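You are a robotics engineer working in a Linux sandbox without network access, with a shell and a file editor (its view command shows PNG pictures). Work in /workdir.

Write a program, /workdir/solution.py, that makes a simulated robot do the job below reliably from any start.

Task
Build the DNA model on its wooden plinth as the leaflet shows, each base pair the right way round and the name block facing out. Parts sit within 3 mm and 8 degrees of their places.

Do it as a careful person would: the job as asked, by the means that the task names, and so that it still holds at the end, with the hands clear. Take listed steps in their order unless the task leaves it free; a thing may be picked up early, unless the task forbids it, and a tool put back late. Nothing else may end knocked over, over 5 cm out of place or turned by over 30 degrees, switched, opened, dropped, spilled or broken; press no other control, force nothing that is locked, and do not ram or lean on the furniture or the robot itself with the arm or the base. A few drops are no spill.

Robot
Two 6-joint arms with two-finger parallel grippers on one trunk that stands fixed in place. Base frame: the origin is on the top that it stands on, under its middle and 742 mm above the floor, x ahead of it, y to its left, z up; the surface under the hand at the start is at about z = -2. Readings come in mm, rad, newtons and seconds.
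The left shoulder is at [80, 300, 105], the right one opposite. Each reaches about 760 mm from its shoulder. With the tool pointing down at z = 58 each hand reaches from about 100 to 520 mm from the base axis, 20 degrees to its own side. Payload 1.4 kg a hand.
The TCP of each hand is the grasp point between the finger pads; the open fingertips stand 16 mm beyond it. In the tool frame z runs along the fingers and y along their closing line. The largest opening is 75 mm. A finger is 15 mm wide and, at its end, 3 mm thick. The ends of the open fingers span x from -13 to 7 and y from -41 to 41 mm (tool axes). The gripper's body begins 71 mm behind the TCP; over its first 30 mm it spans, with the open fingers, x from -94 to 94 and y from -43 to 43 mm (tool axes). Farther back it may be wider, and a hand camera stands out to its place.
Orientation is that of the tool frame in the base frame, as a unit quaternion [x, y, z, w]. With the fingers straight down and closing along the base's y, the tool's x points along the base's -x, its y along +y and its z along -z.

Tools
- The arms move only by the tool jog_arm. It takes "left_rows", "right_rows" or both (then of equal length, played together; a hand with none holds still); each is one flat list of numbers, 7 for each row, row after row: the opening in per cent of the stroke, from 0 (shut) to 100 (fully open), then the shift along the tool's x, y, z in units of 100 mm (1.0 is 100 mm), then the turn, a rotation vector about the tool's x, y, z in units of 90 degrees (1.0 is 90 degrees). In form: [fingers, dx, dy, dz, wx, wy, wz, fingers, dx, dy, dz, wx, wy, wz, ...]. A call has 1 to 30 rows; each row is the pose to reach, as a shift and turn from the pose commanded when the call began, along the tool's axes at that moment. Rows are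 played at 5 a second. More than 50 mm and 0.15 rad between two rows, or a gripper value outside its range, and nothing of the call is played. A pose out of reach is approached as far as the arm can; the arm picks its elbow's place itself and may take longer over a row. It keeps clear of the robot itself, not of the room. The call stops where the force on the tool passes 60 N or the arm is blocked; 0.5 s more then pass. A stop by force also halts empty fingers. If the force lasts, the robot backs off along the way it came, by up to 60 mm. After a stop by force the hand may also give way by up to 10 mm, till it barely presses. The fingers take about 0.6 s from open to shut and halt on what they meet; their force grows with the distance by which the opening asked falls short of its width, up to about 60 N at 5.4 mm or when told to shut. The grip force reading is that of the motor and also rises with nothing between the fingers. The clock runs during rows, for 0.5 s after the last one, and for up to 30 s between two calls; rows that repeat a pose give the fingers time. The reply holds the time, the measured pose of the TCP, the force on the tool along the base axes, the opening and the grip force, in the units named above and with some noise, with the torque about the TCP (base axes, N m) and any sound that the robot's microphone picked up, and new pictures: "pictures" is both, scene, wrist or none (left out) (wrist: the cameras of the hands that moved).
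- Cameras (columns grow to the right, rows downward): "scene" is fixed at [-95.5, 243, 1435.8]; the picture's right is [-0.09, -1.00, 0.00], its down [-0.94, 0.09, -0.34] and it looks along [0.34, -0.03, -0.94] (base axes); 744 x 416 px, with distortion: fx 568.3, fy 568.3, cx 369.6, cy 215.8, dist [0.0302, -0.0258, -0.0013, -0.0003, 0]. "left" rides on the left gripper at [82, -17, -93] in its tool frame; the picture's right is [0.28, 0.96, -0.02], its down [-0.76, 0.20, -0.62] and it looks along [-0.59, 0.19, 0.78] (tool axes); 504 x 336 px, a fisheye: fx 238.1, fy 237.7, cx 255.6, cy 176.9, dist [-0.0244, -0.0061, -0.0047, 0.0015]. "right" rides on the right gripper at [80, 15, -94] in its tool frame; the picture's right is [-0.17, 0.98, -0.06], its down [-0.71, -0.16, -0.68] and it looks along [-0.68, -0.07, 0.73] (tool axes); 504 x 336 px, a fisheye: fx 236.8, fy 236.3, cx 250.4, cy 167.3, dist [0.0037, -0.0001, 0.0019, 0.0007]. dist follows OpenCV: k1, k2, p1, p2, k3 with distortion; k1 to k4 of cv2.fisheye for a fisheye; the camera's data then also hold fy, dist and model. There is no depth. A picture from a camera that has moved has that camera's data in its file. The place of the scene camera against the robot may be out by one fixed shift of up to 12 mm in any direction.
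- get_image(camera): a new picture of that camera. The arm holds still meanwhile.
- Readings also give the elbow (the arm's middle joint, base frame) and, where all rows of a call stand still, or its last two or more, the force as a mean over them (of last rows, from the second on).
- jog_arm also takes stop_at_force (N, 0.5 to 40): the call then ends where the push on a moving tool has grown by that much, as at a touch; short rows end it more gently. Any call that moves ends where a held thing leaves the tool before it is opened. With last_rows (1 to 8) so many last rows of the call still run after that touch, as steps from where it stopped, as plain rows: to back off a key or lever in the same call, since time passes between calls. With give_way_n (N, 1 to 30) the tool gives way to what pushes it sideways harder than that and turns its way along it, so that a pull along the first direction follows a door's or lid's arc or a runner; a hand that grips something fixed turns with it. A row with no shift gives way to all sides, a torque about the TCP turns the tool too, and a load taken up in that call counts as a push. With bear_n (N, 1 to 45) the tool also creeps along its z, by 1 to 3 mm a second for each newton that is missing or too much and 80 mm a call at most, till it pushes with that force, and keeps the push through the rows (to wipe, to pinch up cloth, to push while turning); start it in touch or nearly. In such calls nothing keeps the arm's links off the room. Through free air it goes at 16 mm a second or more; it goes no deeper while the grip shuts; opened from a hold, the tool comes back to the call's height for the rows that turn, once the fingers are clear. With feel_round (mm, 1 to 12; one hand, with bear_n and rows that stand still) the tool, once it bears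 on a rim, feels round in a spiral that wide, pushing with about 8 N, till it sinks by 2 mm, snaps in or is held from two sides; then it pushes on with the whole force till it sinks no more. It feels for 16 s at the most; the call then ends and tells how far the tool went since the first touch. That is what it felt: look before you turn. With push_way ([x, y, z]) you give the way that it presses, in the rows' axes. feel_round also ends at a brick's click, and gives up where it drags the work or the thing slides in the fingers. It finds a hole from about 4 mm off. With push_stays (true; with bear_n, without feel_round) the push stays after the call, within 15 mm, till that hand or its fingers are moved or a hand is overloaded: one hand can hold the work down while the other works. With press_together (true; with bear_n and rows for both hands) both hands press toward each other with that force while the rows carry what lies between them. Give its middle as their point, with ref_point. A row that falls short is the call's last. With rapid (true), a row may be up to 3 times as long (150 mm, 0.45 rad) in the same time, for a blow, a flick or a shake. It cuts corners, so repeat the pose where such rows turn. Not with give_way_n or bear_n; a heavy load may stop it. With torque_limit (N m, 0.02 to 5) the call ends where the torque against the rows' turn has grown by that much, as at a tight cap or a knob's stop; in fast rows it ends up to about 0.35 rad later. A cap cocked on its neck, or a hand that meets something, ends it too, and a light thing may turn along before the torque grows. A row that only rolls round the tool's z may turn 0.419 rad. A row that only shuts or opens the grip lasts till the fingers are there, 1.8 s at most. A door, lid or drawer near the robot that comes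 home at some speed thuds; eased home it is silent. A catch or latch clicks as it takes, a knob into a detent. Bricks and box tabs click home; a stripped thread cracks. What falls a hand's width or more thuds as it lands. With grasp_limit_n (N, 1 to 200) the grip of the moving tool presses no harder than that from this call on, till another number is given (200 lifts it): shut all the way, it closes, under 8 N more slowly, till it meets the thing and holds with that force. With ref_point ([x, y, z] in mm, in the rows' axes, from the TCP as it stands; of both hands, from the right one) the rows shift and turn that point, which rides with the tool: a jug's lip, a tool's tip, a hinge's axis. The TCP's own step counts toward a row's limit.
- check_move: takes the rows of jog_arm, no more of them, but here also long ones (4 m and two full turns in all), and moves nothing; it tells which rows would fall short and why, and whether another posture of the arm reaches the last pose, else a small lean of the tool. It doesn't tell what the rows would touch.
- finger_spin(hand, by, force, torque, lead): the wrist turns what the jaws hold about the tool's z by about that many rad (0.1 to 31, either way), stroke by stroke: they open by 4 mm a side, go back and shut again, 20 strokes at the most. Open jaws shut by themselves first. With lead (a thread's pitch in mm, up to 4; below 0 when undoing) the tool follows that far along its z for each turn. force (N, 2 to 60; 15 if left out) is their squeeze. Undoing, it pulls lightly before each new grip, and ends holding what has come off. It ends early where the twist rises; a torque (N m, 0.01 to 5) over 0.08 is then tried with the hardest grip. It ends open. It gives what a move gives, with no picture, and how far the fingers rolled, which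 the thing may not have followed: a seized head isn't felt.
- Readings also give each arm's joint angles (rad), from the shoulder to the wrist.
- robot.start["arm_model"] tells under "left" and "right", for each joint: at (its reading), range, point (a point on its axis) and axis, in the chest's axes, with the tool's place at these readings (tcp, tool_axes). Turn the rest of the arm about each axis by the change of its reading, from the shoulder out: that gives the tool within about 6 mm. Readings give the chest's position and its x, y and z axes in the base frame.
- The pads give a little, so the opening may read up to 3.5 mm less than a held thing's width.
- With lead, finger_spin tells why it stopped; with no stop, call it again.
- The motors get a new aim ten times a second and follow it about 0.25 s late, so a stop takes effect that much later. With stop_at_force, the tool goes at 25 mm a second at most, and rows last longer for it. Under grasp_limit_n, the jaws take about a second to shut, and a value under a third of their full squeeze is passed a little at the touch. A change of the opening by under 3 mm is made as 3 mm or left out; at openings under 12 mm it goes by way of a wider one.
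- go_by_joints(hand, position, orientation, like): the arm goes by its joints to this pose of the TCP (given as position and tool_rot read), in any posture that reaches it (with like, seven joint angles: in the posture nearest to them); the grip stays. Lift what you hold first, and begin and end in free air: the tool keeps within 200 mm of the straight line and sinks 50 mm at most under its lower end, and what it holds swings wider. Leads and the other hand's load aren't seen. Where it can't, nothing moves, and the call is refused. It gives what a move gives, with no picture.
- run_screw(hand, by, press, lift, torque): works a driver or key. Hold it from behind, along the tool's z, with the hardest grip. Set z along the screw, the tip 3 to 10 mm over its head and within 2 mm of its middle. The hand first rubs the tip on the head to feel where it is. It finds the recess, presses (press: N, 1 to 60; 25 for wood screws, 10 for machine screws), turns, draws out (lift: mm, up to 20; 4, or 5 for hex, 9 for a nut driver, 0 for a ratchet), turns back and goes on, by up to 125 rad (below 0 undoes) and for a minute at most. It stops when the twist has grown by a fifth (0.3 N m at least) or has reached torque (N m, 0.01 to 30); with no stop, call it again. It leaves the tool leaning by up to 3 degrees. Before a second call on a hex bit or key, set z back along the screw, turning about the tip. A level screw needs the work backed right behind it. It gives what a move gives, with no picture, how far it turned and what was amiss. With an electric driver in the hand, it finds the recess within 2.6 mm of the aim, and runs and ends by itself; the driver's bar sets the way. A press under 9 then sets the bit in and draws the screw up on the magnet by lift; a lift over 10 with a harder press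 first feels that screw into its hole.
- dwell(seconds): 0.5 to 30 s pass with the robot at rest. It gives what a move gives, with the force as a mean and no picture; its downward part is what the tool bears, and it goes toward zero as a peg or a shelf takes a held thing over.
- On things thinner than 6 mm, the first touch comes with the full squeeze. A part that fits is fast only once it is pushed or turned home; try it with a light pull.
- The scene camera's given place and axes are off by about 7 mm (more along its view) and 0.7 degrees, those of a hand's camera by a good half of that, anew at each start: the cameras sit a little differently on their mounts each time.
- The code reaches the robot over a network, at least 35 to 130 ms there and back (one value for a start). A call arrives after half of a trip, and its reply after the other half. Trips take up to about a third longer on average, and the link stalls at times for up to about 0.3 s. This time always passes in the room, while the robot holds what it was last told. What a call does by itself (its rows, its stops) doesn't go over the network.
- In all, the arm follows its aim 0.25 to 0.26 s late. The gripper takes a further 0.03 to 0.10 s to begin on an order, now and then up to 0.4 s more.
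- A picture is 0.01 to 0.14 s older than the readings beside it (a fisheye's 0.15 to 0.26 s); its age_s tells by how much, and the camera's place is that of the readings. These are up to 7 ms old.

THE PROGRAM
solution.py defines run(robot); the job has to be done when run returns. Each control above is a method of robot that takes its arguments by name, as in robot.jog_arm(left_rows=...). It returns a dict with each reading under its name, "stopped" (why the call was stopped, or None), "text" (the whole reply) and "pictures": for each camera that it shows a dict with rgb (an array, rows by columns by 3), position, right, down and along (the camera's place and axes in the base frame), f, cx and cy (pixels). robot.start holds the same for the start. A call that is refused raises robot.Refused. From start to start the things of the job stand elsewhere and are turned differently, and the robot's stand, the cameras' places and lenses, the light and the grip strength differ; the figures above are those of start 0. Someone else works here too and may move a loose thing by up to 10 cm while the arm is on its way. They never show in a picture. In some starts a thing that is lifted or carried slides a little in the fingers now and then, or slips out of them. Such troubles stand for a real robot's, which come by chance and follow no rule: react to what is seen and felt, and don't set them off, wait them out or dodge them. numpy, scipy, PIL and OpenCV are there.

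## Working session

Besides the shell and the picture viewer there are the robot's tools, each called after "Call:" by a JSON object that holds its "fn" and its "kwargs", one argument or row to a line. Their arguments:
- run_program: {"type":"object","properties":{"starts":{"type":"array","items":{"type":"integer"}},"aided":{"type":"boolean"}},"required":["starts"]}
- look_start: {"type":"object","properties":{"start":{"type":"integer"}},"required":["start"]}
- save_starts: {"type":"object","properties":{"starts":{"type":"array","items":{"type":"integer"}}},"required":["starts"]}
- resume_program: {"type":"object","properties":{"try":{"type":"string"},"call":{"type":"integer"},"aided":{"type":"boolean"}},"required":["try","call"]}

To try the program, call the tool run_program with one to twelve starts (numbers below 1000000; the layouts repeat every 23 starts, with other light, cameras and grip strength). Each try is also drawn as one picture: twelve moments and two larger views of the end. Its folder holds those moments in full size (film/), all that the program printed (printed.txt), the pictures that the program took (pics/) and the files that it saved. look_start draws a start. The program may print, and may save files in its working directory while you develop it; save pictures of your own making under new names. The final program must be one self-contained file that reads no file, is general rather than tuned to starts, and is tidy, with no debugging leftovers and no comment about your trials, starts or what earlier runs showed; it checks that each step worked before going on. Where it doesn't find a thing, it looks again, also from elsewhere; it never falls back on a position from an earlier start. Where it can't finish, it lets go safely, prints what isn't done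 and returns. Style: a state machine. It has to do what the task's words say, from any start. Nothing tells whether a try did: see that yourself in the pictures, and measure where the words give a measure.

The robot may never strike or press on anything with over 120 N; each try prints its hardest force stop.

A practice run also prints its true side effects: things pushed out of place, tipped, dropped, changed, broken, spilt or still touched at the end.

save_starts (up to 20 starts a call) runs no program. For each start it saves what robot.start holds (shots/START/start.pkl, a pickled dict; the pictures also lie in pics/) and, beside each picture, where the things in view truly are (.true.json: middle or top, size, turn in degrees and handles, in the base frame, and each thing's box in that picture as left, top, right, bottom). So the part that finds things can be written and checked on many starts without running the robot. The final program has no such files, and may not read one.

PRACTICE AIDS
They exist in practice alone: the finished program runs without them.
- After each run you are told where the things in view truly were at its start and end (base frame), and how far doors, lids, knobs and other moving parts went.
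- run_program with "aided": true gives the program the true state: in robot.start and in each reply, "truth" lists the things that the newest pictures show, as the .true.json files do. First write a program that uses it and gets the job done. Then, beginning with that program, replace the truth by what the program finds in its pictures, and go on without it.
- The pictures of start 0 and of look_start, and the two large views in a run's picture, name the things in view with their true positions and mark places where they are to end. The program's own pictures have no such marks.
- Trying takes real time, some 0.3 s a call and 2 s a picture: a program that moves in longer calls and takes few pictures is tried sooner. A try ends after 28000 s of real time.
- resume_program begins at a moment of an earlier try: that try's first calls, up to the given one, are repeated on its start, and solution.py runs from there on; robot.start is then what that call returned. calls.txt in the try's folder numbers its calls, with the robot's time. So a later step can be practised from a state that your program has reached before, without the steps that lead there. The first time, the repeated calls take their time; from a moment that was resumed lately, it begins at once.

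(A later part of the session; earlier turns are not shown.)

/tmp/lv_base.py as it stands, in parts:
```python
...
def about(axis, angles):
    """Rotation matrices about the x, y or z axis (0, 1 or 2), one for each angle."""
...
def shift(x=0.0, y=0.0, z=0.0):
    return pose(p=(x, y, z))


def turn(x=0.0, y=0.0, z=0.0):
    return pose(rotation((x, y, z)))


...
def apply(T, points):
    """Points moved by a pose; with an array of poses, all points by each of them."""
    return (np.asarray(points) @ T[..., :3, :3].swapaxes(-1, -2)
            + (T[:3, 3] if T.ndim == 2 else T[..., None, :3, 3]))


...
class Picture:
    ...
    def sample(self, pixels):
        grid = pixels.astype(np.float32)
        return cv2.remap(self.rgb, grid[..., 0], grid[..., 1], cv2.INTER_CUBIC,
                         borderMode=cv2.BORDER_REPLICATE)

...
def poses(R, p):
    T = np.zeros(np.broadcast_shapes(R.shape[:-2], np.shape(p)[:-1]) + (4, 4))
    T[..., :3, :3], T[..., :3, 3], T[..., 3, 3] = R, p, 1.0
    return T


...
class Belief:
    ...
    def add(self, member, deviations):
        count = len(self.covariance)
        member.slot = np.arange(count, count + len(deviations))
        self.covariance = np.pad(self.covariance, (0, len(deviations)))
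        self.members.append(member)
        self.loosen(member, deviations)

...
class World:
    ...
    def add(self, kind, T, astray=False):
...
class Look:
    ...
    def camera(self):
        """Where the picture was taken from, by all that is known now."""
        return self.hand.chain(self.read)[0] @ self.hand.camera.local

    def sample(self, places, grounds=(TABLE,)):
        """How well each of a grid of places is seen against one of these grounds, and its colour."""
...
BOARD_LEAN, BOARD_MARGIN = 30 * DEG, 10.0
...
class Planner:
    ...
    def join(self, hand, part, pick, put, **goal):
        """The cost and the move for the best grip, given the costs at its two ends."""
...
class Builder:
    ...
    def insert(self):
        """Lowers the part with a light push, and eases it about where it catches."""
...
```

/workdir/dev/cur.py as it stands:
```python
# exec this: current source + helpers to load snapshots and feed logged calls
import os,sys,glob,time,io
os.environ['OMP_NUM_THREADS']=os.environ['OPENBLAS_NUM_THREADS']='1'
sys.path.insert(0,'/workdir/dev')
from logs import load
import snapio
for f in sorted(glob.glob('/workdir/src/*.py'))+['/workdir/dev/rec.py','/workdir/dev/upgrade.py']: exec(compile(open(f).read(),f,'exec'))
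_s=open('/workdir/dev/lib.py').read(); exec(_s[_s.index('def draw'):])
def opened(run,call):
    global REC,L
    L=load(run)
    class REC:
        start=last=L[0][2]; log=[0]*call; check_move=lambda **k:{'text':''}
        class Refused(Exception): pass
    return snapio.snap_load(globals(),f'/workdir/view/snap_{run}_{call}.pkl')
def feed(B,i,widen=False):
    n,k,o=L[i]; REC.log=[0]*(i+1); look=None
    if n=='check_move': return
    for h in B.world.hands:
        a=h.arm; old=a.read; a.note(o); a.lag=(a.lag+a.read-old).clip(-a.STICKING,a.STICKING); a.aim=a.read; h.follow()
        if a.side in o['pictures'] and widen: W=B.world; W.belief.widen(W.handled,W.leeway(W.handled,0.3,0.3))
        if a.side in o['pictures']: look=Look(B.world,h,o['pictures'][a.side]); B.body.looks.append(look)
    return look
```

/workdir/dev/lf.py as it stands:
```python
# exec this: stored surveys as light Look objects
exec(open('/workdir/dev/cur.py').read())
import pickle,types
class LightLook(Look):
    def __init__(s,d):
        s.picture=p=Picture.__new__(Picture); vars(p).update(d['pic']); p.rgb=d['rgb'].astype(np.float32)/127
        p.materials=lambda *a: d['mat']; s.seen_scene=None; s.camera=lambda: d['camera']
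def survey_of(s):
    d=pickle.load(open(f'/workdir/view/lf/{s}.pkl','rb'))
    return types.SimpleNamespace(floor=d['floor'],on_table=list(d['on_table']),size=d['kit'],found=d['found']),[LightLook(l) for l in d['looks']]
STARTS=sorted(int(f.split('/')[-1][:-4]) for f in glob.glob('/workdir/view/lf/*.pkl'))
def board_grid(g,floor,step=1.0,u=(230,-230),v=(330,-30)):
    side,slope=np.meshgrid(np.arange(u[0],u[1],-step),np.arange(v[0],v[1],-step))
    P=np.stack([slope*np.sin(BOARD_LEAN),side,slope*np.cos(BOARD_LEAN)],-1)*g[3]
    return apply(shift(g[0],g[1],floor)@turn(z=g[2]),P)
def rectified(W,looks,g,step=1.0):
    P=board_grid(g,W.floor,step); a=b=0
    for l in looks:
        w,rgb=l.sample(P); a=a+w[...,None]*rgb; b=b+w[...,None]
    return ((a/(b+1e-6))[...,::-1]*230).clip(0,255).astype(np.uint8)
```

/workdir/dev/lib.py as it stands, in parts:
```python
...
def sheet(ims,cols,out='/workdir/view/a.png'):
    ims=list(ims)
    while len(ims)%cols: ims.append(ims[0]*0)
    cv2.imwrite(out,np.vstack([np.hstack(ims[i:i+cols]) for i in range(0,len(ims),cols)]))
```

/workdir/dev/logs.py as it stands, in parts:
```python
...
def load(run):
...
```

View /workdir/view/a.png

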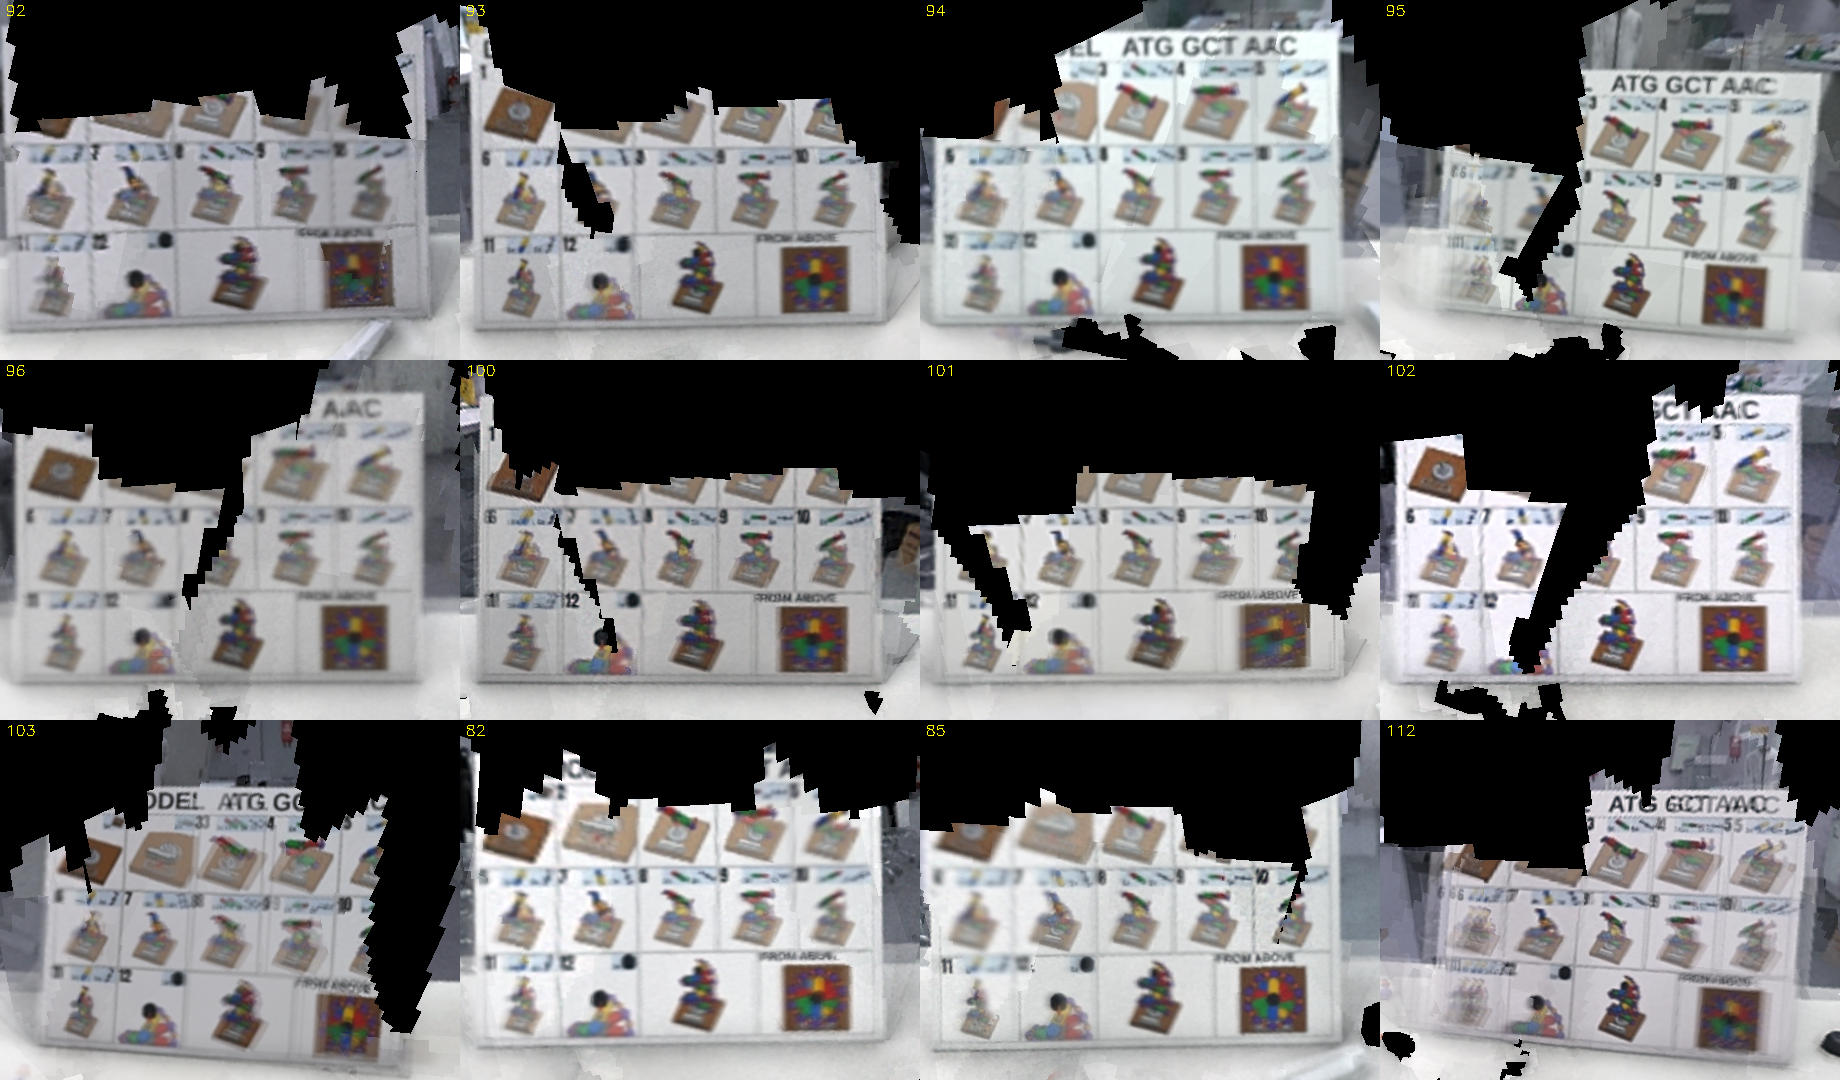

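```bash
cd /workdir && cat > dev/lfreg.py <<'E'
exec(open('dev/lf.py').read())
from scipy.optimize import minimize
STEP=3.0
def feat(rgb): 
    return np.dstack([rgb.mean(2),2*(rgb[...,0]-rgb[...,2])])
def mosaic(W,looks,g,step):
    P=board_grid(g,W.floor,step); a=b=0
    for l in looks:
        w,rgb=l.sample(P)
        k=w[int(40/step):int(315/step),int(35/step):int(425/step)]>0
        if k.sum()*step**2<3000: continue
        white=np.percentile(rgb[int(40/step):int(315/step),int(35/step):int(425/step)][k],75,axis=0)
        a=a+w[...,None]*rgb/white; b=b+w[...,None]
    return a,b
def score(g,W,looks,T,ok):
    P=board_grid(g,W.floor,STEP); s=n=0
    for l in looks:
        w,rgb=l.sample(P); k=(w>0)&ok
        if k.sum()<200: continue
        a=feat(rgb)[k]; b=T[k]; a=a-a.mean(0); b=b-b.mean(0)
        s+=k.sum()*(a*b).sum()/np.sqrt((a*a).sum()*(b*b).sum()); n+=k.sum()
    return -s/(n+200)
G={}
for s in STARTS: G[s]=np.array(pickle.load(open(f'view/lf/{s}.pkl','rb'))['found'])
G[220]=G[82].copy(); G[140]=G[94].copy(); G[87]=G[133].copy()
W,looks=survey_of(94); a,b=mosaic(W,looks,G[94],STEP)
for it,some in enumerate((STARTS[:23],STARTS)):
    T=feat(a/(b+1e-6)); ok=(b[...,0]>0.01); ok[:12]=ok[108:]=0; ok[:,:10]=ok[:,142:]=0
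    A=Bw=A1=B1=0
    for s in some:
        W,looks=survey_of(s); P=board_grid(G[s],W.floor,STEP)
        looks=[l for l in looks if ((l.sample(P)[0]>0)&ok).sum()>400]
        sharp=[l.picture.rgb for l in looks]
        if it and s-23 in G and s-23>=81: G[s]=G[s-23].copy()
        for blur in (2.5,1.0):
            for l,r in zip(looks,sharp): l.picture.rgb=cv2.GaussianBlur(r,(0,0),blur)
            r=minimize(score,G[s],args=(W,looks,T,ok),method='Nelder-Mead',options=dict(initial_simplex=G[s]+np.vstack([np.zeros(4),np.diag([10,8,.05,.05])*blur/2]),maxfev=130))
            G[s]=r.x
        for l,x in zip(looks,sharp): l.picture.rgb=x
        a1,b1=mosaic(W,looks,G[s],STEP); A=A+a1; Bw=Bw+b1
        if it: a1,b1=mosaic(W,looks,G[s],0.5); A1=A1+a1; B1=B1+b1; G[s]=np.r_[G[s]]; print(s%23,s,G[s].round(2),round(-r.fun,2),flush=True)
    a,b=A,Bw
pickle.dump((G,A1/(B1+1e-6)),open('view/lfreg.pkl','wb'))
cv2.imwrite('view/a.png',((A1/(B1+1e-6))[...,::-1]*230).clip(0,255).astype(np.uint8))
E
time python dev/lfreg.py > /tmp/o.txt; sort -n /tmp/o.txt | awk '{printf "%s%s", $0, (NR%3?"   |  ":"\n")}'
```

```text
0 115 [526.13  -4.25  -0.11   0.96] 0.93   |  0 138 [526.84  -3.74  -0.1    0.96] 0.93   |  0 92 [526.32  -2.55  -0.1    0.96] 0.94
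1 116 [494.48  97.2   -0.11   1.07] 0.94   |  1 139 [494.05  97.15  -0.11   1.07] 0.93   |  1 93 [493.76  97.57  -0.1    1.06] 0.94
2 117 [ 575.12 -280.08    0.06    1.01] 0.96   |  2 140 [ 576.75 -277.54    0.06    1.01] 0.96   |  2 94 [ 579.78 -277.54    0.06    1.02] 0.94
3 118 [ 541.32 -260.63    0.08    0.97] 0.95   |  3 95 [ 540.75 -260.35    0.08    0.97] 0.94   |  4 119 [ 548.13 -227.49    0.02    1.  ] 0.92
4 96 [ 547.98 -227.6     0.02    1.01] 0.93   |  5 120 [ 493.94 -327.83   -0.1     0.98] 0.95   |  5 97 [ 493.32 -327.64   -0.1     0.98] 0.94
6 121 [537.27  86.99  -0.01   1.  ] 0.92   |  6 98 [537.64  86.5   -0.01   1.  ] 0.93   |  7 122 [ 513.59 -320.19    0.01    0.97] 0.95
7 99 [ 513.46 -320.38    0.01    0.97] 0.95   |  8 100 [518.88  87.71  -0.09   1.03] 0.94   |  8 123 [518.19  86.96  -0.09   1.03] 0.93
9 101 [496.98  33.22  -0.15   1.  ] 0.95   |  9 124 [497.3   32.79  -0.14   1.  ] 0.94   |  10 102 [ 571.83 -245.66    0.11    0.96] 0.95
10 125 [ 570.69 -245.35    0.1     0.96] 0.93   |  11 103 [ 512.14 -332.78   -0.14    1.01] 0.95   |  11 126 [ 513.84 -333.42   -0.14    1.01] 0.96
12 104 [ 568.1  -142.37    0.09    1.02] 0.95   |  12 127 [ 569.27 -142.08    0.1     1.02] 0.94   |  12 81 [ 571.29 -142.48    0.1     1.02] 0.93
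13 105 [520.14  17.33  -0.12   0.95] 0.92   |  13 128 [518.    17.21  -0.13   0.96] 0.95   |  13 220 [518.11  17.18  -0.13   0.96] 0.95
13 82 [518.48  17.64  -0.12   0.96] 0.94   |  14 106 [511.73 110.26  -0.05   1.01] 0.93   |  14 129 [509.95 111.04  -0.05   1.01] 0.95
14 83 [510.04 111.82  -0.04   1.01] 0.95   |  15 107 [512.53  24.66  -0.01   1.02] 0.94   |  15 130 [513.05  24.82  -0.01   1.02] 0.94
15 84 [513.11  25.37  -0.     1.02] 0.94   |  16 108 [488.82   1.18  -0.1    1.01] 0.95   |  16 131 [488.53   1.22  -0.1    1.01] 0.94
16 200 [488.73   1.79  -0.1    1.01] 0.94   |  16 85 [489.19   1.72  -0.1    1.01] 0.94   |  17 109 [460.13 132.81   0.09   1.04] 0.94
17 132 [460.08 131.57   0.09   1.04] 0.92   |  17 86 [460.75 131.45   0.08   1.04] 0.93   |  18 110 [ 556.59 -245.81    0.03    0.99] 0.94
18 133 [ 556.74 -246.26    0.04    0.99] 0.94   |  18 87 [ 556.36 -245.58    0.03    0.99] 0.94   |  19 111 [505.78 158.72   0.08   0.98] 0.94
19 134 [507.43 159.32   0.07   0.98] 0.93   |  19 88 [504.46 159.17   0.08   0.98] 0.95   |  20 112 [ 527.72 -236.92   -0.01    1.05] 0.95
20 135 [ 528.28 -236.52   -0.01    1.05] 0.93   |  20 89 [ 527.73 -238.86   -0.01    1.05] 0.95   |  21 113 [547.23 108.07  -0.02   1.1 ] 0.95
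21 136 [547.56 107.9   -0.02   1.1 ] 0.95   |  21 205 [548.5  108.57  -0.03   1.1 ] 0.95   |  21 90 [546.68 107.03  -0.02   1.1 ] 0.94
22 114 [534.52 138.67   0.07   1.08] 0.96   |  22 137 [533.88 138.34   0.06   1.08] 0.95   |  22 91 [535.16 138.44   0.07   1.08] 0.95
real	7m52.699s
user	7m41.891s
sys	0m11.880s
```

View /workdir/view/a.png

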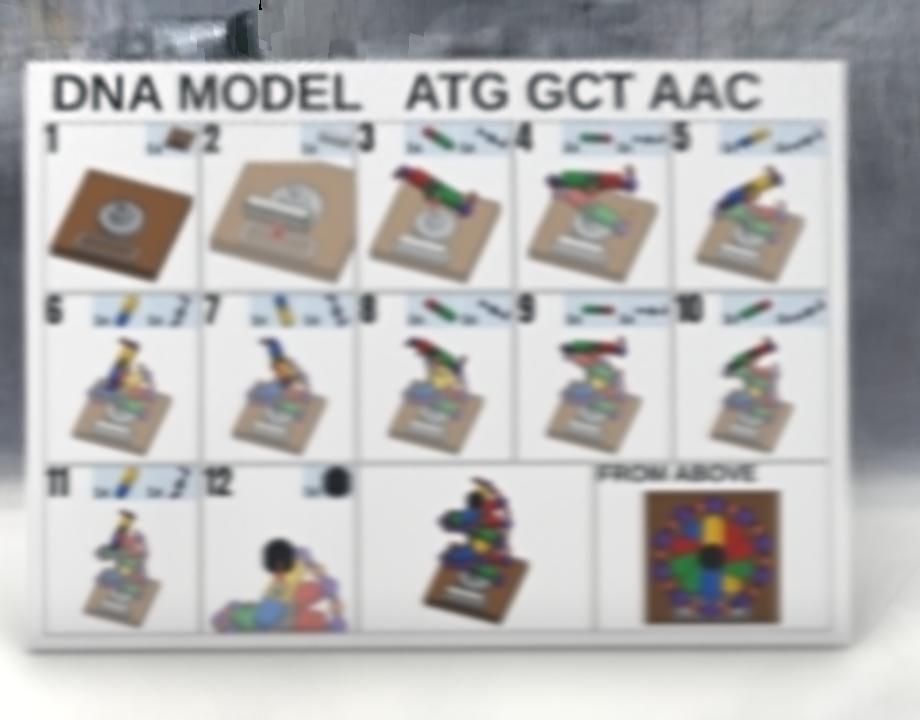

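```bash
cd /workdir && cp view/a.png view/leaflet_mean.png
cat > /tmp/new_leaf.py <<'E'
DRAWINGS = np.array([(158, 218, 27), (76, 220, 31), (0, 217, 27), (-78, 219, 26), (-156, 215, 23), (158, 126, 21),
                     (79, 126, 20), (0, 126, 21), (-79, 128, 21), (-157, 127, 19), (158, 40, 17), (78, 30, 21),
                     (-20, 52, 26), (-137, 52, 37)])


def on_leaflet(side, slope):
    return np.stack([slope * np.sin(BOARD_LEAN), side, slope * np.cos(BOARD_LEAN)], -1)


def find_leaflet(world, looks):
    """The board's pose and size that put ink on its drawings and paper between them, and how well they do."""
    corner, cell, counts = np.array([300, -620, world.floor]), 8.0, np.array([80, 155, 34])
    cells = corner + cell * np.indices(counts).reshape(3, counts[0], -1).transpose(1, 2, 0)
    ink, views = 0.0, 0.3
    for look in looks:
        seen, rgb = look.sample(cells)
        ink, views = ink + seen * FEAT(rgb), views + seen
    ink = (ink / views).reshape(counts)

    def match(guesses, probes):
        drawn = ((DRAWINGS[:, 2] - cdist(probes, DRAWINGS[:, :2])).max(1) / 8).clip(-1, 1)
        drawn -= drawn.mean()
        T = poses(about(2, guesses[:, 2]), np.c_[guesses[:, :2], np.full(len(guesses), corner[2])])
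        places = (apply(T, on_leaflet(*probes.T) * guesses[:, 3, None, None]) - corner) / cell
        shown = map_coordinates(ink, places.transpose(2, 0, 1), order=1)
        return shown @ drawn / len(drawn) / drawn.std() / np.sqrt(shown.var(1) + EPS)

    chance = np.random.default_rng(0)
    guesses = chance.uniform((380, -400, -0.45, 0.9), (700, 400, 0.45, 1.2), (60000, 4))
    scores = match(guesses, np.vstack([DRAWINGS[:, :2] + (aside, 0) for aside in (-39, 0, 39)]))
    guesses, page = guesses[np.argsort(-scores)[:200]], np.mgrid[-195:196:13, 10:260:13].reshape(2, -1).T
    for count, reach in ((60, 8), (30, 6), (15, 4), (8, 3), (4, 2), (1, 1)):
        stir = chance.normal(size=(len(guesses), 3000 // len(guesses), 4)) * reach * (1, 1, 0.007, 0.005)
        tries = guesses[:, None] + stir - stir[:, :1]
        scores = match(tries.reshape(-1, 4), page).reshape(tries.shape[:2])
        best = np.argsort(-scores.max(1))[:count]
        guesses = tries[best, scores[best].argmax(1)]
        if count == 15: ALT[:] = [guesses, scores.max(1)[best]]
    x, y, yaw, size = guesses[0]
    return shift(x, y, corner[2]) @ turn(z=yaw), size, scores.max()
E
cat > /tmp/q.py <<'E'
exec(open('dev/lf.py').read()); exec(open('/tmp/new_leaf.py').read())
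G=pickle.load(open('view/lfreg.pkl','rb'))[0]; ALT=[]
mode=sys.argv[1]
EPS=0.003
FEAT={'warm':lambda rgb:(4*(rgb[...,0]-rgb[...,2])/np.maximum(rgb.max(-1),.05)).clip(0,1)-0.25,
 'both':lambda rgb:(3*(1-np.minimum(rgb[...,1],rgb[...,2])/np.maximum(rgb[...,:2].max(-1),.05))).clip(0,1)-0.25}[mode]
res=[]
for s in STARTS:
    W,looks=survey_of(s); t=time.time(); T,size,sc=find_leaflet(W,looks); g=G[s]
    R=shift(g[0],g[1],W.floor)@turn(z=g[2])@shift(y=11.5*g[3])
    C=on_leaflet(np.array([205,-205,205,-205.]),np.array([0,0,300,300.]))
    err=np.linalg.norm(apply(T,C*size)-apply(R,C*g[3]),axis=1).max()
    far=np.abs(ALT[0][:,:2]-R[:2,3]).max(1)>45
    res.append((s,err,sc,ALT[1][far].max(initial=0),time.time()-t))
r=np.array(res); np.set_printoptions(precision=2,suppress=True)
print(mode,'err pct',np.percentile(r[:,1],(50,90,100)),'score',np.percentile(r[:,2],(0,10,50)),'alt max',r[:,3].max(),'min margin',(r[:,2]-r[:,3]).min(),'t',r[:,4].mean()); print(r[np.argsort(-r[:,1])[:4]])
E
(python /tmp/q.py warm & python /tmp/q.py both; wait)
```

```text
both err pct [ 7.04 13.31 18.59] score [0.54 0.6  0.64] alt max 0.0 min margin 0.5411712467188764 t 1.6834887512146481
[[139.    18.59   0.56   0.     2.23]
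 [116.    16.16   0.6    0.     1.92]
 [135.    14.99   0.66   0.     1.93]
 [ 91.    14.85   0.61   0.     1.41]]
warm err pct [ 9.77 15.24 20.45] score [0.53 0.58 0.63] alt max 0.0 min margin 0.5306231423958041 t 1.682643080514575
[[139.    20.45   0.55   0.     2.21]
 [124.    19.53   0.57   0.     1.54]
 [116.    18.13   0.58   0.     1.79]
 [114.    16.99   0.63   0.     1.72]]
```

```bash
cd /workdir && cat > /tmp/new_title.py <<'E'
ARC = [(33, 10), (28, 4), (20, 2), (11, 5), (6, 14), (6, 23), (11, 31), (20, 34), (28, 32)]
# The bases' letters in the leaflet's title: width and strokes, in half millimetres.
LETTERS = {"A": (37, [[(5, 34), (19, 2), (33, 34)], [(10, 25), (28, 25)]]), "C": (38, [ARC + [(33, 26)]]),
           "G": (41, [ARC + [(35, 28), (35, 20), (23, 20)]]), "T": (31, [[(3, 3), (29, 3)], [(16, 3), (16, 34)]])}


def read_title(look, leaflet):
    """For each of the nine bases in the title, how well each letter matches there."""
    def edges(shade):
        return cv2.GaussianBlur(shade, (0, 0), S1) - cv2.GaussianBlur(shade, (0, 0), S2)

    slope, side = np.mgrid[320:245:-0.5, 45:-215:-0.5]
    seen, rgb = look.sample(apply(leaflet[0], on_leaflet(side, slope) * leaflet[1]))
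    band, matches = edges(rgb.mean(2)) * (seen > 0), []
    for _, strokes in LETTERS.values():
        glyph = cv2.polylines(np.ones((76, 78), np.float32), [np.add(line, 20) for line in strokes], False, 0, 6)
        matches.append(cv2.matchTemplate(band, edges(cv2.blur(glyph, (3, 3)))[17:-17, 20:-20], cv2.TM_CCOEFF_NORMED))
    # From the last base back: the best that the rest of the line can do, by where it starts and with which letter.
    lines, strides = [np.zeros_like(matches)], []
    for base in reversed(range(9)):
        rest = cv2.dilate(lines[0].max(0), np.ones((5, 9), np.uint8))
        strides.insert(0, [width + 14 * (base % 3 == 2) for width, _ in LETTERS.values()])
        lines.insert(0, matches + np.array([np.pad(rest[:, stride:], ((0, 0), (0, stride))) for stride in strides[0]]))
    reading, rows, columns = [], *np.indices(matches[0].shape)
    near = True
    for line, stride in zip(lines, strides):
        letter, row, column = np.unravel_index(np.where(near, line, -np.inf).argmax(), line.shape)
        reading.append(np.max(matches, (1, 2), initial=0, where=np.hypot(rows - row, columns - column) < 4))
        near = (np.abs(rows - row) <= 2) & (np.abs(columns - column - stride[letter]) <= 4)
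    BAND[:] = [rgb * (seen[..., None] > 0)]
    return np.array(reading)
E
cat > /tmp/q.py <<'E'
exec(open('dev/lf.py').read()); exec(open('/tmp/new_leaf.py').read()); exec(open('/tmp/new_title.py').read())
ALT=[];BAND=[];EPS=0.003;S1,S2=1.5,6
FEAT=lambda rgb:(3*(1-np.minimum(rgb[...,1],rgb[...,2])/np.maximum(rgb[...,:2].max(-1),.05))).clip(0,1)-0.25
np.set_printoptions(precision=2,suppress=True,linewidth=170); ims=[]
for s in STARTS[:46]:
    if s%23 not in (2,3,4,5,7,10,11,12,18,20): continue
    W,looks=survey_of(s); T,size,sc=find_leaflet(W,looks)
    P=apply(T,on_leaflet(*np.meshgrid(np.arange(16,-163,-4.),np.arange(275,294,4.)))*size)
    for l in looks:
        v=(l.sample(P)[0]>0).mean()
        if v>0.85:
            t=time.time(); r=read_title(l,(T,size)); o=np.sort(r,1)
            print(s,'%.2f %.0f'%(v,np.linalg.norm(P.mean((0,1))-l.camera()[:3,3])),''.join('ACGT'[k] for k in r.argmax(1)),o[:,-1],o[:,-1]-o[:,-2]); ims.append((BAND[0][...,::-1]*220).clip(0,255).astype(np.uint8))
sheet(ims,3)
E
python /tmp/q.py
```

```text
94 0.95 536 ATGCCTAAC [0.52 0.79 0.9  0.86 0.9  0.87 0.84 0.8  0.89] [0.46 0.58 0.09 0.   0.15 0.7  0.57 0.51 0.16]
95 0.94 582 ATGGCTAAC [0.88 0.81 0.88 0.88 0.91 0.88 0.86 0.84 0.63] [0.63 0.63 0.06 0.04 0.13 0.69 0.58 0.54 0.03]
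117 0.99 538 ATGGCTAAC [0.77 0.82 0.91 0.85 0.9  0.86 0.84 0.82 0.9 ] [0.71 0.67 0.05 0.02 0.13 0.63 0.61 0.53 0.15]
```

View /workdir/view/a.png

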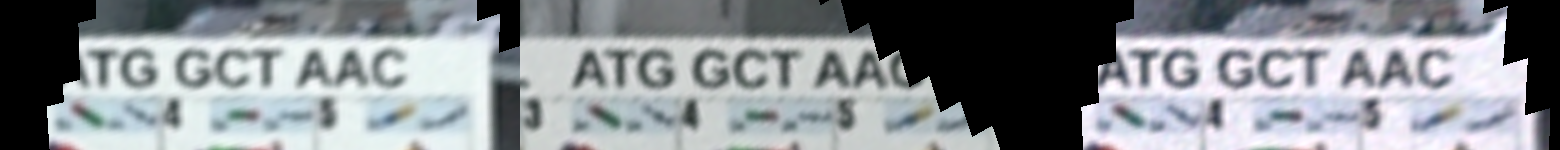

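```bash
cd /workdir && grep -n "colourfulness\|STRAND\|leaflet_steps\|self.steps" src/*.py | cut -c1-150; sed -n '/^class Step/,$p' src/c_kit.py; sed -n 75,95p src/j_leaflet.py; cat dev/rec.py | head -70
```

```text
src/c_kit.py:6:STRAND = "ATGGCTAAC"
src/c_kit.py:107:def leaflet_steps(strand):
src/j_leaflet.py:12:def colourfulness(rgb):
src/j_leaflet.py:27:        colour, views = colour + seen * colourfulness(rgb), views + seen
src/j_leaflet.py:58:        pale = cv2.erode((1 - colourfulness(rgb)) * (shade > -1.4), np.ones((5, 5), np.uint8))
src/n_machine.py:21:        self.steps = leaflet_steps(STRAND)
src/n_machine.py:73:        wanted = [PLINTH] + [step.kind for step in self.steps if not step.part]
src/n_machine.py:139:        step = next((step for step in self.steps if not step.part), None)
src/n_machine.py:276:        return [self.world.plinth] + [step.part for step in self.steps if step.part]
src/n_machine.py:405:        move = self.move = self.planner.thumb(self.steps[-1], cap, max(self.PRESSES))
src/n_machine.py:483:        for step in [step for step in reversed(self.steps) if step.part]:
src/n_machine.py:489:        return self.finish if self.steps[-1].part else self.choose
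src/n_machine.py:493:        for step in self.steps:
class Step:
    """One part to add, and its place on the plinth.

    snug: how far above its place the part binds, so that it has to be pressed from there on.
    entry: from how far above that its seat guides it.
    under: the step that adds its seat.
    """

    def __init__(self, name, kind, place, entry, under=None, snug=0.0):
        self.name, self.kind, self.place = name, kind, place
        self.entry, self.under, self.snug, self.part = entry, under, snug, None


def leaflet_steps(strand):
    steps, rung = [Step("name block", BLOCK, shift(0, FRAME_Y, PLINTH_TOP), 5.5)], None
    place = shift(z=PLINTH_HUB) @ turn(z=FIRST_TURN)
    for layer, base in enumerate(strand, 1):
        rung = Step("rung %d" % layer, RUNG, place, PEG_TOP - RISE, rung)
        way_round = turn(z=0 if base in "AG" else np.pi)
        steps += [rung, Step("base pair %d" % layer, PAIR_AT if base in "AT" else PAIR_GC,
                             place @ shift(z=HUB_HEIGHT) @ way_round, PEG_TOP - HUB_HEIGHT, rung)]
        place = place @ shift(z=RISE) @ turn(z=TWIST)
    return steps + [Step("cap", CAP, rung.place @ shift(z=RISE), 2.3, rung, snug=4.7)]


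    best *= (np.linalg.norm(cells - world.plinth.pose()[:3, 3], axis=2) < 130 if height
             else world.is_open(cells[..., :2].reshape(-1, 2)).reshape(best.shape))
    for _ in range(count):
        peak = np.unravel_index(best.argmax(), best.shape)
        yield shift(*cells[peak][:2], level) @ turn(z=best_yaw[peak]), best[peak]
        best[np.linalg.norm(cells - cells[peak], axis=2) < 14] = 0.0


def fallen_block_guesses(world, look):
    """The same for a block that may lie on any side, and on or against the plinth."""
    _, half_width, block_height = BLOCK.shape.high * world.size
    for height in (0.0, PLINTH_TOP / 2, PLINTH_TOP):
        for guess, score in block_guesses(world, [look], 3 if height else 6, height):
            for T in (guess, guess @ shift(0, block_height / 2, half_width) @ turn(x=np.pi / 2)):
                yield look.camera() @ look.fit_freely(BLOCK, T).pose, min(score, 0.15)


def find_block(world, looks, guesses):
    """The guess at the name block's pose that the pictures bear out best, or None."""
    found, best = None, 0.035
    loose = np.diag(spread((1.5, 1.5, 0.5), (0.2, 0.2, 2)) ** 2)


import pickle, traceback, time
np.set_printoptions(precision=2,suppress=True,linewidth=200)
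VERBOSE=False
def DEBUG(*a):
    f=lambda x: f'{x[:3]} {x[3:]/DEG}' if isinstance(x,np.ndarray) and x.shape==(6,) else f'{x:.2f}' if isinstance(x,float) else x
    x=''
    if a[0] in('approach','align','insert','released'):
        m=BUILDER.move; lk=BUILDER.body.looks[-1]; q=lambda p:(lambda f:f'{f.quality:.2f}/{f.count}' if f else '-')(lk.fits.get(p) or lk.misfits.get(p))+'!'*(p not in lk.fits)
        x=f'F {m.hand.arm.force} q {q(m.part)} {q(m.step.under.part if m.step and m.step.under else BUILDER.world.plinth)}'
    print(f'  [{len(REC.log)-1}]',*map(f,a),x)
def _wrap(cls,name,before):
    old=getattr(cls,name)
    def new(self,*a,**k): before(self,*a,**k); return old(self,*a,**k)
    setattr(cls,name,new)
def _b(s): global BUILDER; BUILDER=s
_wrap(Builder,'run',_b)
def _a(s):
    m=s.move; G=m.grip
    print(f'[{len(REC.log)-1}] t={REC.last["clock"]:.0f} MOVE',m.hand.arm.side,m.part.kind.name,m.part.pose()[:3,3].round(),'->',m.step.name if m.step else 'RESCUE tilt %.0f'%(tilt_of(m.part.pose())/DEG) if m.spot is None else m.spot[:2,3].round(),f'w {m.width:.1f} lean {np.arcsin(G[2,0])/DEG:.0f}')
_wrap(Builder,'approach',_a)
_wrap(World,'lose',lambda s,p:DEBUG('LOSE',p.kind.name,p.pose()[:3,3].round(),p.sightings))
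_wrap(World,'add',lambda s,k,T,*a,**kw:len(REC.log)>8 and DEBUG('ADD',k.name,T[:3,3].round(),tilt_of(T)/DEG))
_wrap(Builder,'search',lambda s:DEBUG('SEARCH',[k.name for k in s.missing()]))
class Rec:
    def __init__(s,robot):
        s.r=robot; s.log=[]; s.start=robot.start; s.Refused=robot.Refused; s.add('start',{},robot.start); s.last=robot.start
    def add(s,n,k,o):
        if isinstance(o,dict): o={**o,'pictures':{c:{a:b for a,b in p.items() if a!='rgb'}|{'sum':int(np.asarray(p['rgb']).sum())} for c,p in (o.get('pictures') or {}).items()}}
        s.log.append((n,k,o))
    def __getattr__(s,n):
        def f(**k):
            try: o=getattr(s.r,n)(**k)
            except s.Refused as e:
                s.add(n,k,str(e)); print('REFUSED',n,e); raise
            s.add(n,k,o)
            if 'clock' in o: s.last=o
            if o.get('stopped'): print('STOPPED',len(s.log)-1,o['stopped'])
            for l in o.get('text','').split('\n'):
                if not l.startswith(('clock','left_','right_','chest','left joints','right joints')) and '.png' not in l and l.strip() and not l.startswith(('stop','every row')): print('  TEXT',len(s.log)-1,l[:200])
            return o
        return f
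_run=run
def run(robot):
    global REC
    import sys
    REC=R=Rec(robot); so=sys.stdout; sys.stdout=f=open('trace.txt','w')
    try: _run(R)
    except Exception: print(traceback.format_exc())
    finally: pickle.dump(R.log,open('log.pkl','wb')); sys.stdout=so; f.close()
    L=open('trace.txt').read().split('\n'); print(sum('MOVE' in l for l in L),'moves',sum('Setback' in l for l in L),'setbacks;',L[-2][:70])
```

```bash
cd /workdir && cat > /tmp/q.py <<'E'
exec(open('dev/lf.py').read()); exec(open('/tmp/new_leaf.py').read())
G=pickle.load(open('view/lfreg.pkl','rb'))[0]; ALT=[]
EPS=0.003
FEAT=lambda rgb:(3*(1-np.minimum(rgb[...,1],rgb[...,2])/np.maximum(rgb[...,:2].max(-1),.05))).clip(0,1)-0.25
rng=np.random.default_rng(int(sys.argv[1])); res=[]
for s in STARTS:
    W,looks=survey_of(s); g=G[s]
    R=shift(g[0],g[1],W.floor)@turn(z=g[2])@shift(y=11.5*g[3]); C=on_leaflet(np.array([205,-205,205,-205.]),np.array([0,0,300,300.]))
    for n in (3,6):
        T,size,sc=find_leaflet(W,[looks[k] for k in rng.permutation(12)[:n]])
        res.append((sc,np.linalg.norm(apply(T,C*size)-apply(R,C*g[3]),axis=1).max()))
r=np.array(res)
for a in np.arange(0,.7,.05):
    k=(r[:,0]>=a)&(r[:,0]<a+.05)
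    if k.any(): print(sys.argv[1],'%.2f'%a,k.sum(),np.percentile(r[k,1],(50,90,100)).round())
E
(python /tmp/q.py 0 & python /tmp/q.py 1; wait) | sort -k2,2
```

```text
1 0.15 1 [34. 34. 34.]
0 0.20 4 [385. 554. 622.]
1 0.20 3 [390. 451. 466.]
0 0.25 2 [16. 20. 21.]
1 0.25 4 [ 63. 416. 556.]
0 0.30 2 [51. 65. 68.]
1 0.30 2 [43. 64. 70.]
0 0.35 12 [15. 38. 77.]
1 0.35 5 [21. 33. 34.]
0 0.40 13 [11. 25. 44.]
1 0.40 9 [12. 20. 31.]
0 0.45 23 [13. 21. 21.]
1 0.45 17 [11. 22. 29.]
0 0.50 14 [ 7. 13. 17.]
1 0.50 38 [10. 16. 26.]
0 0.55 34 [ 8. 15. 16.]
1 0.55 23 [ 8. 12. 15.]
0 0.60 18 [ 8. 13. 17.]
1 0.60 21 [ 8. 11. 25.]
0 0.65 4 [8. 9. 9.]
1 0.65 3 [6. 9. 9.]
```

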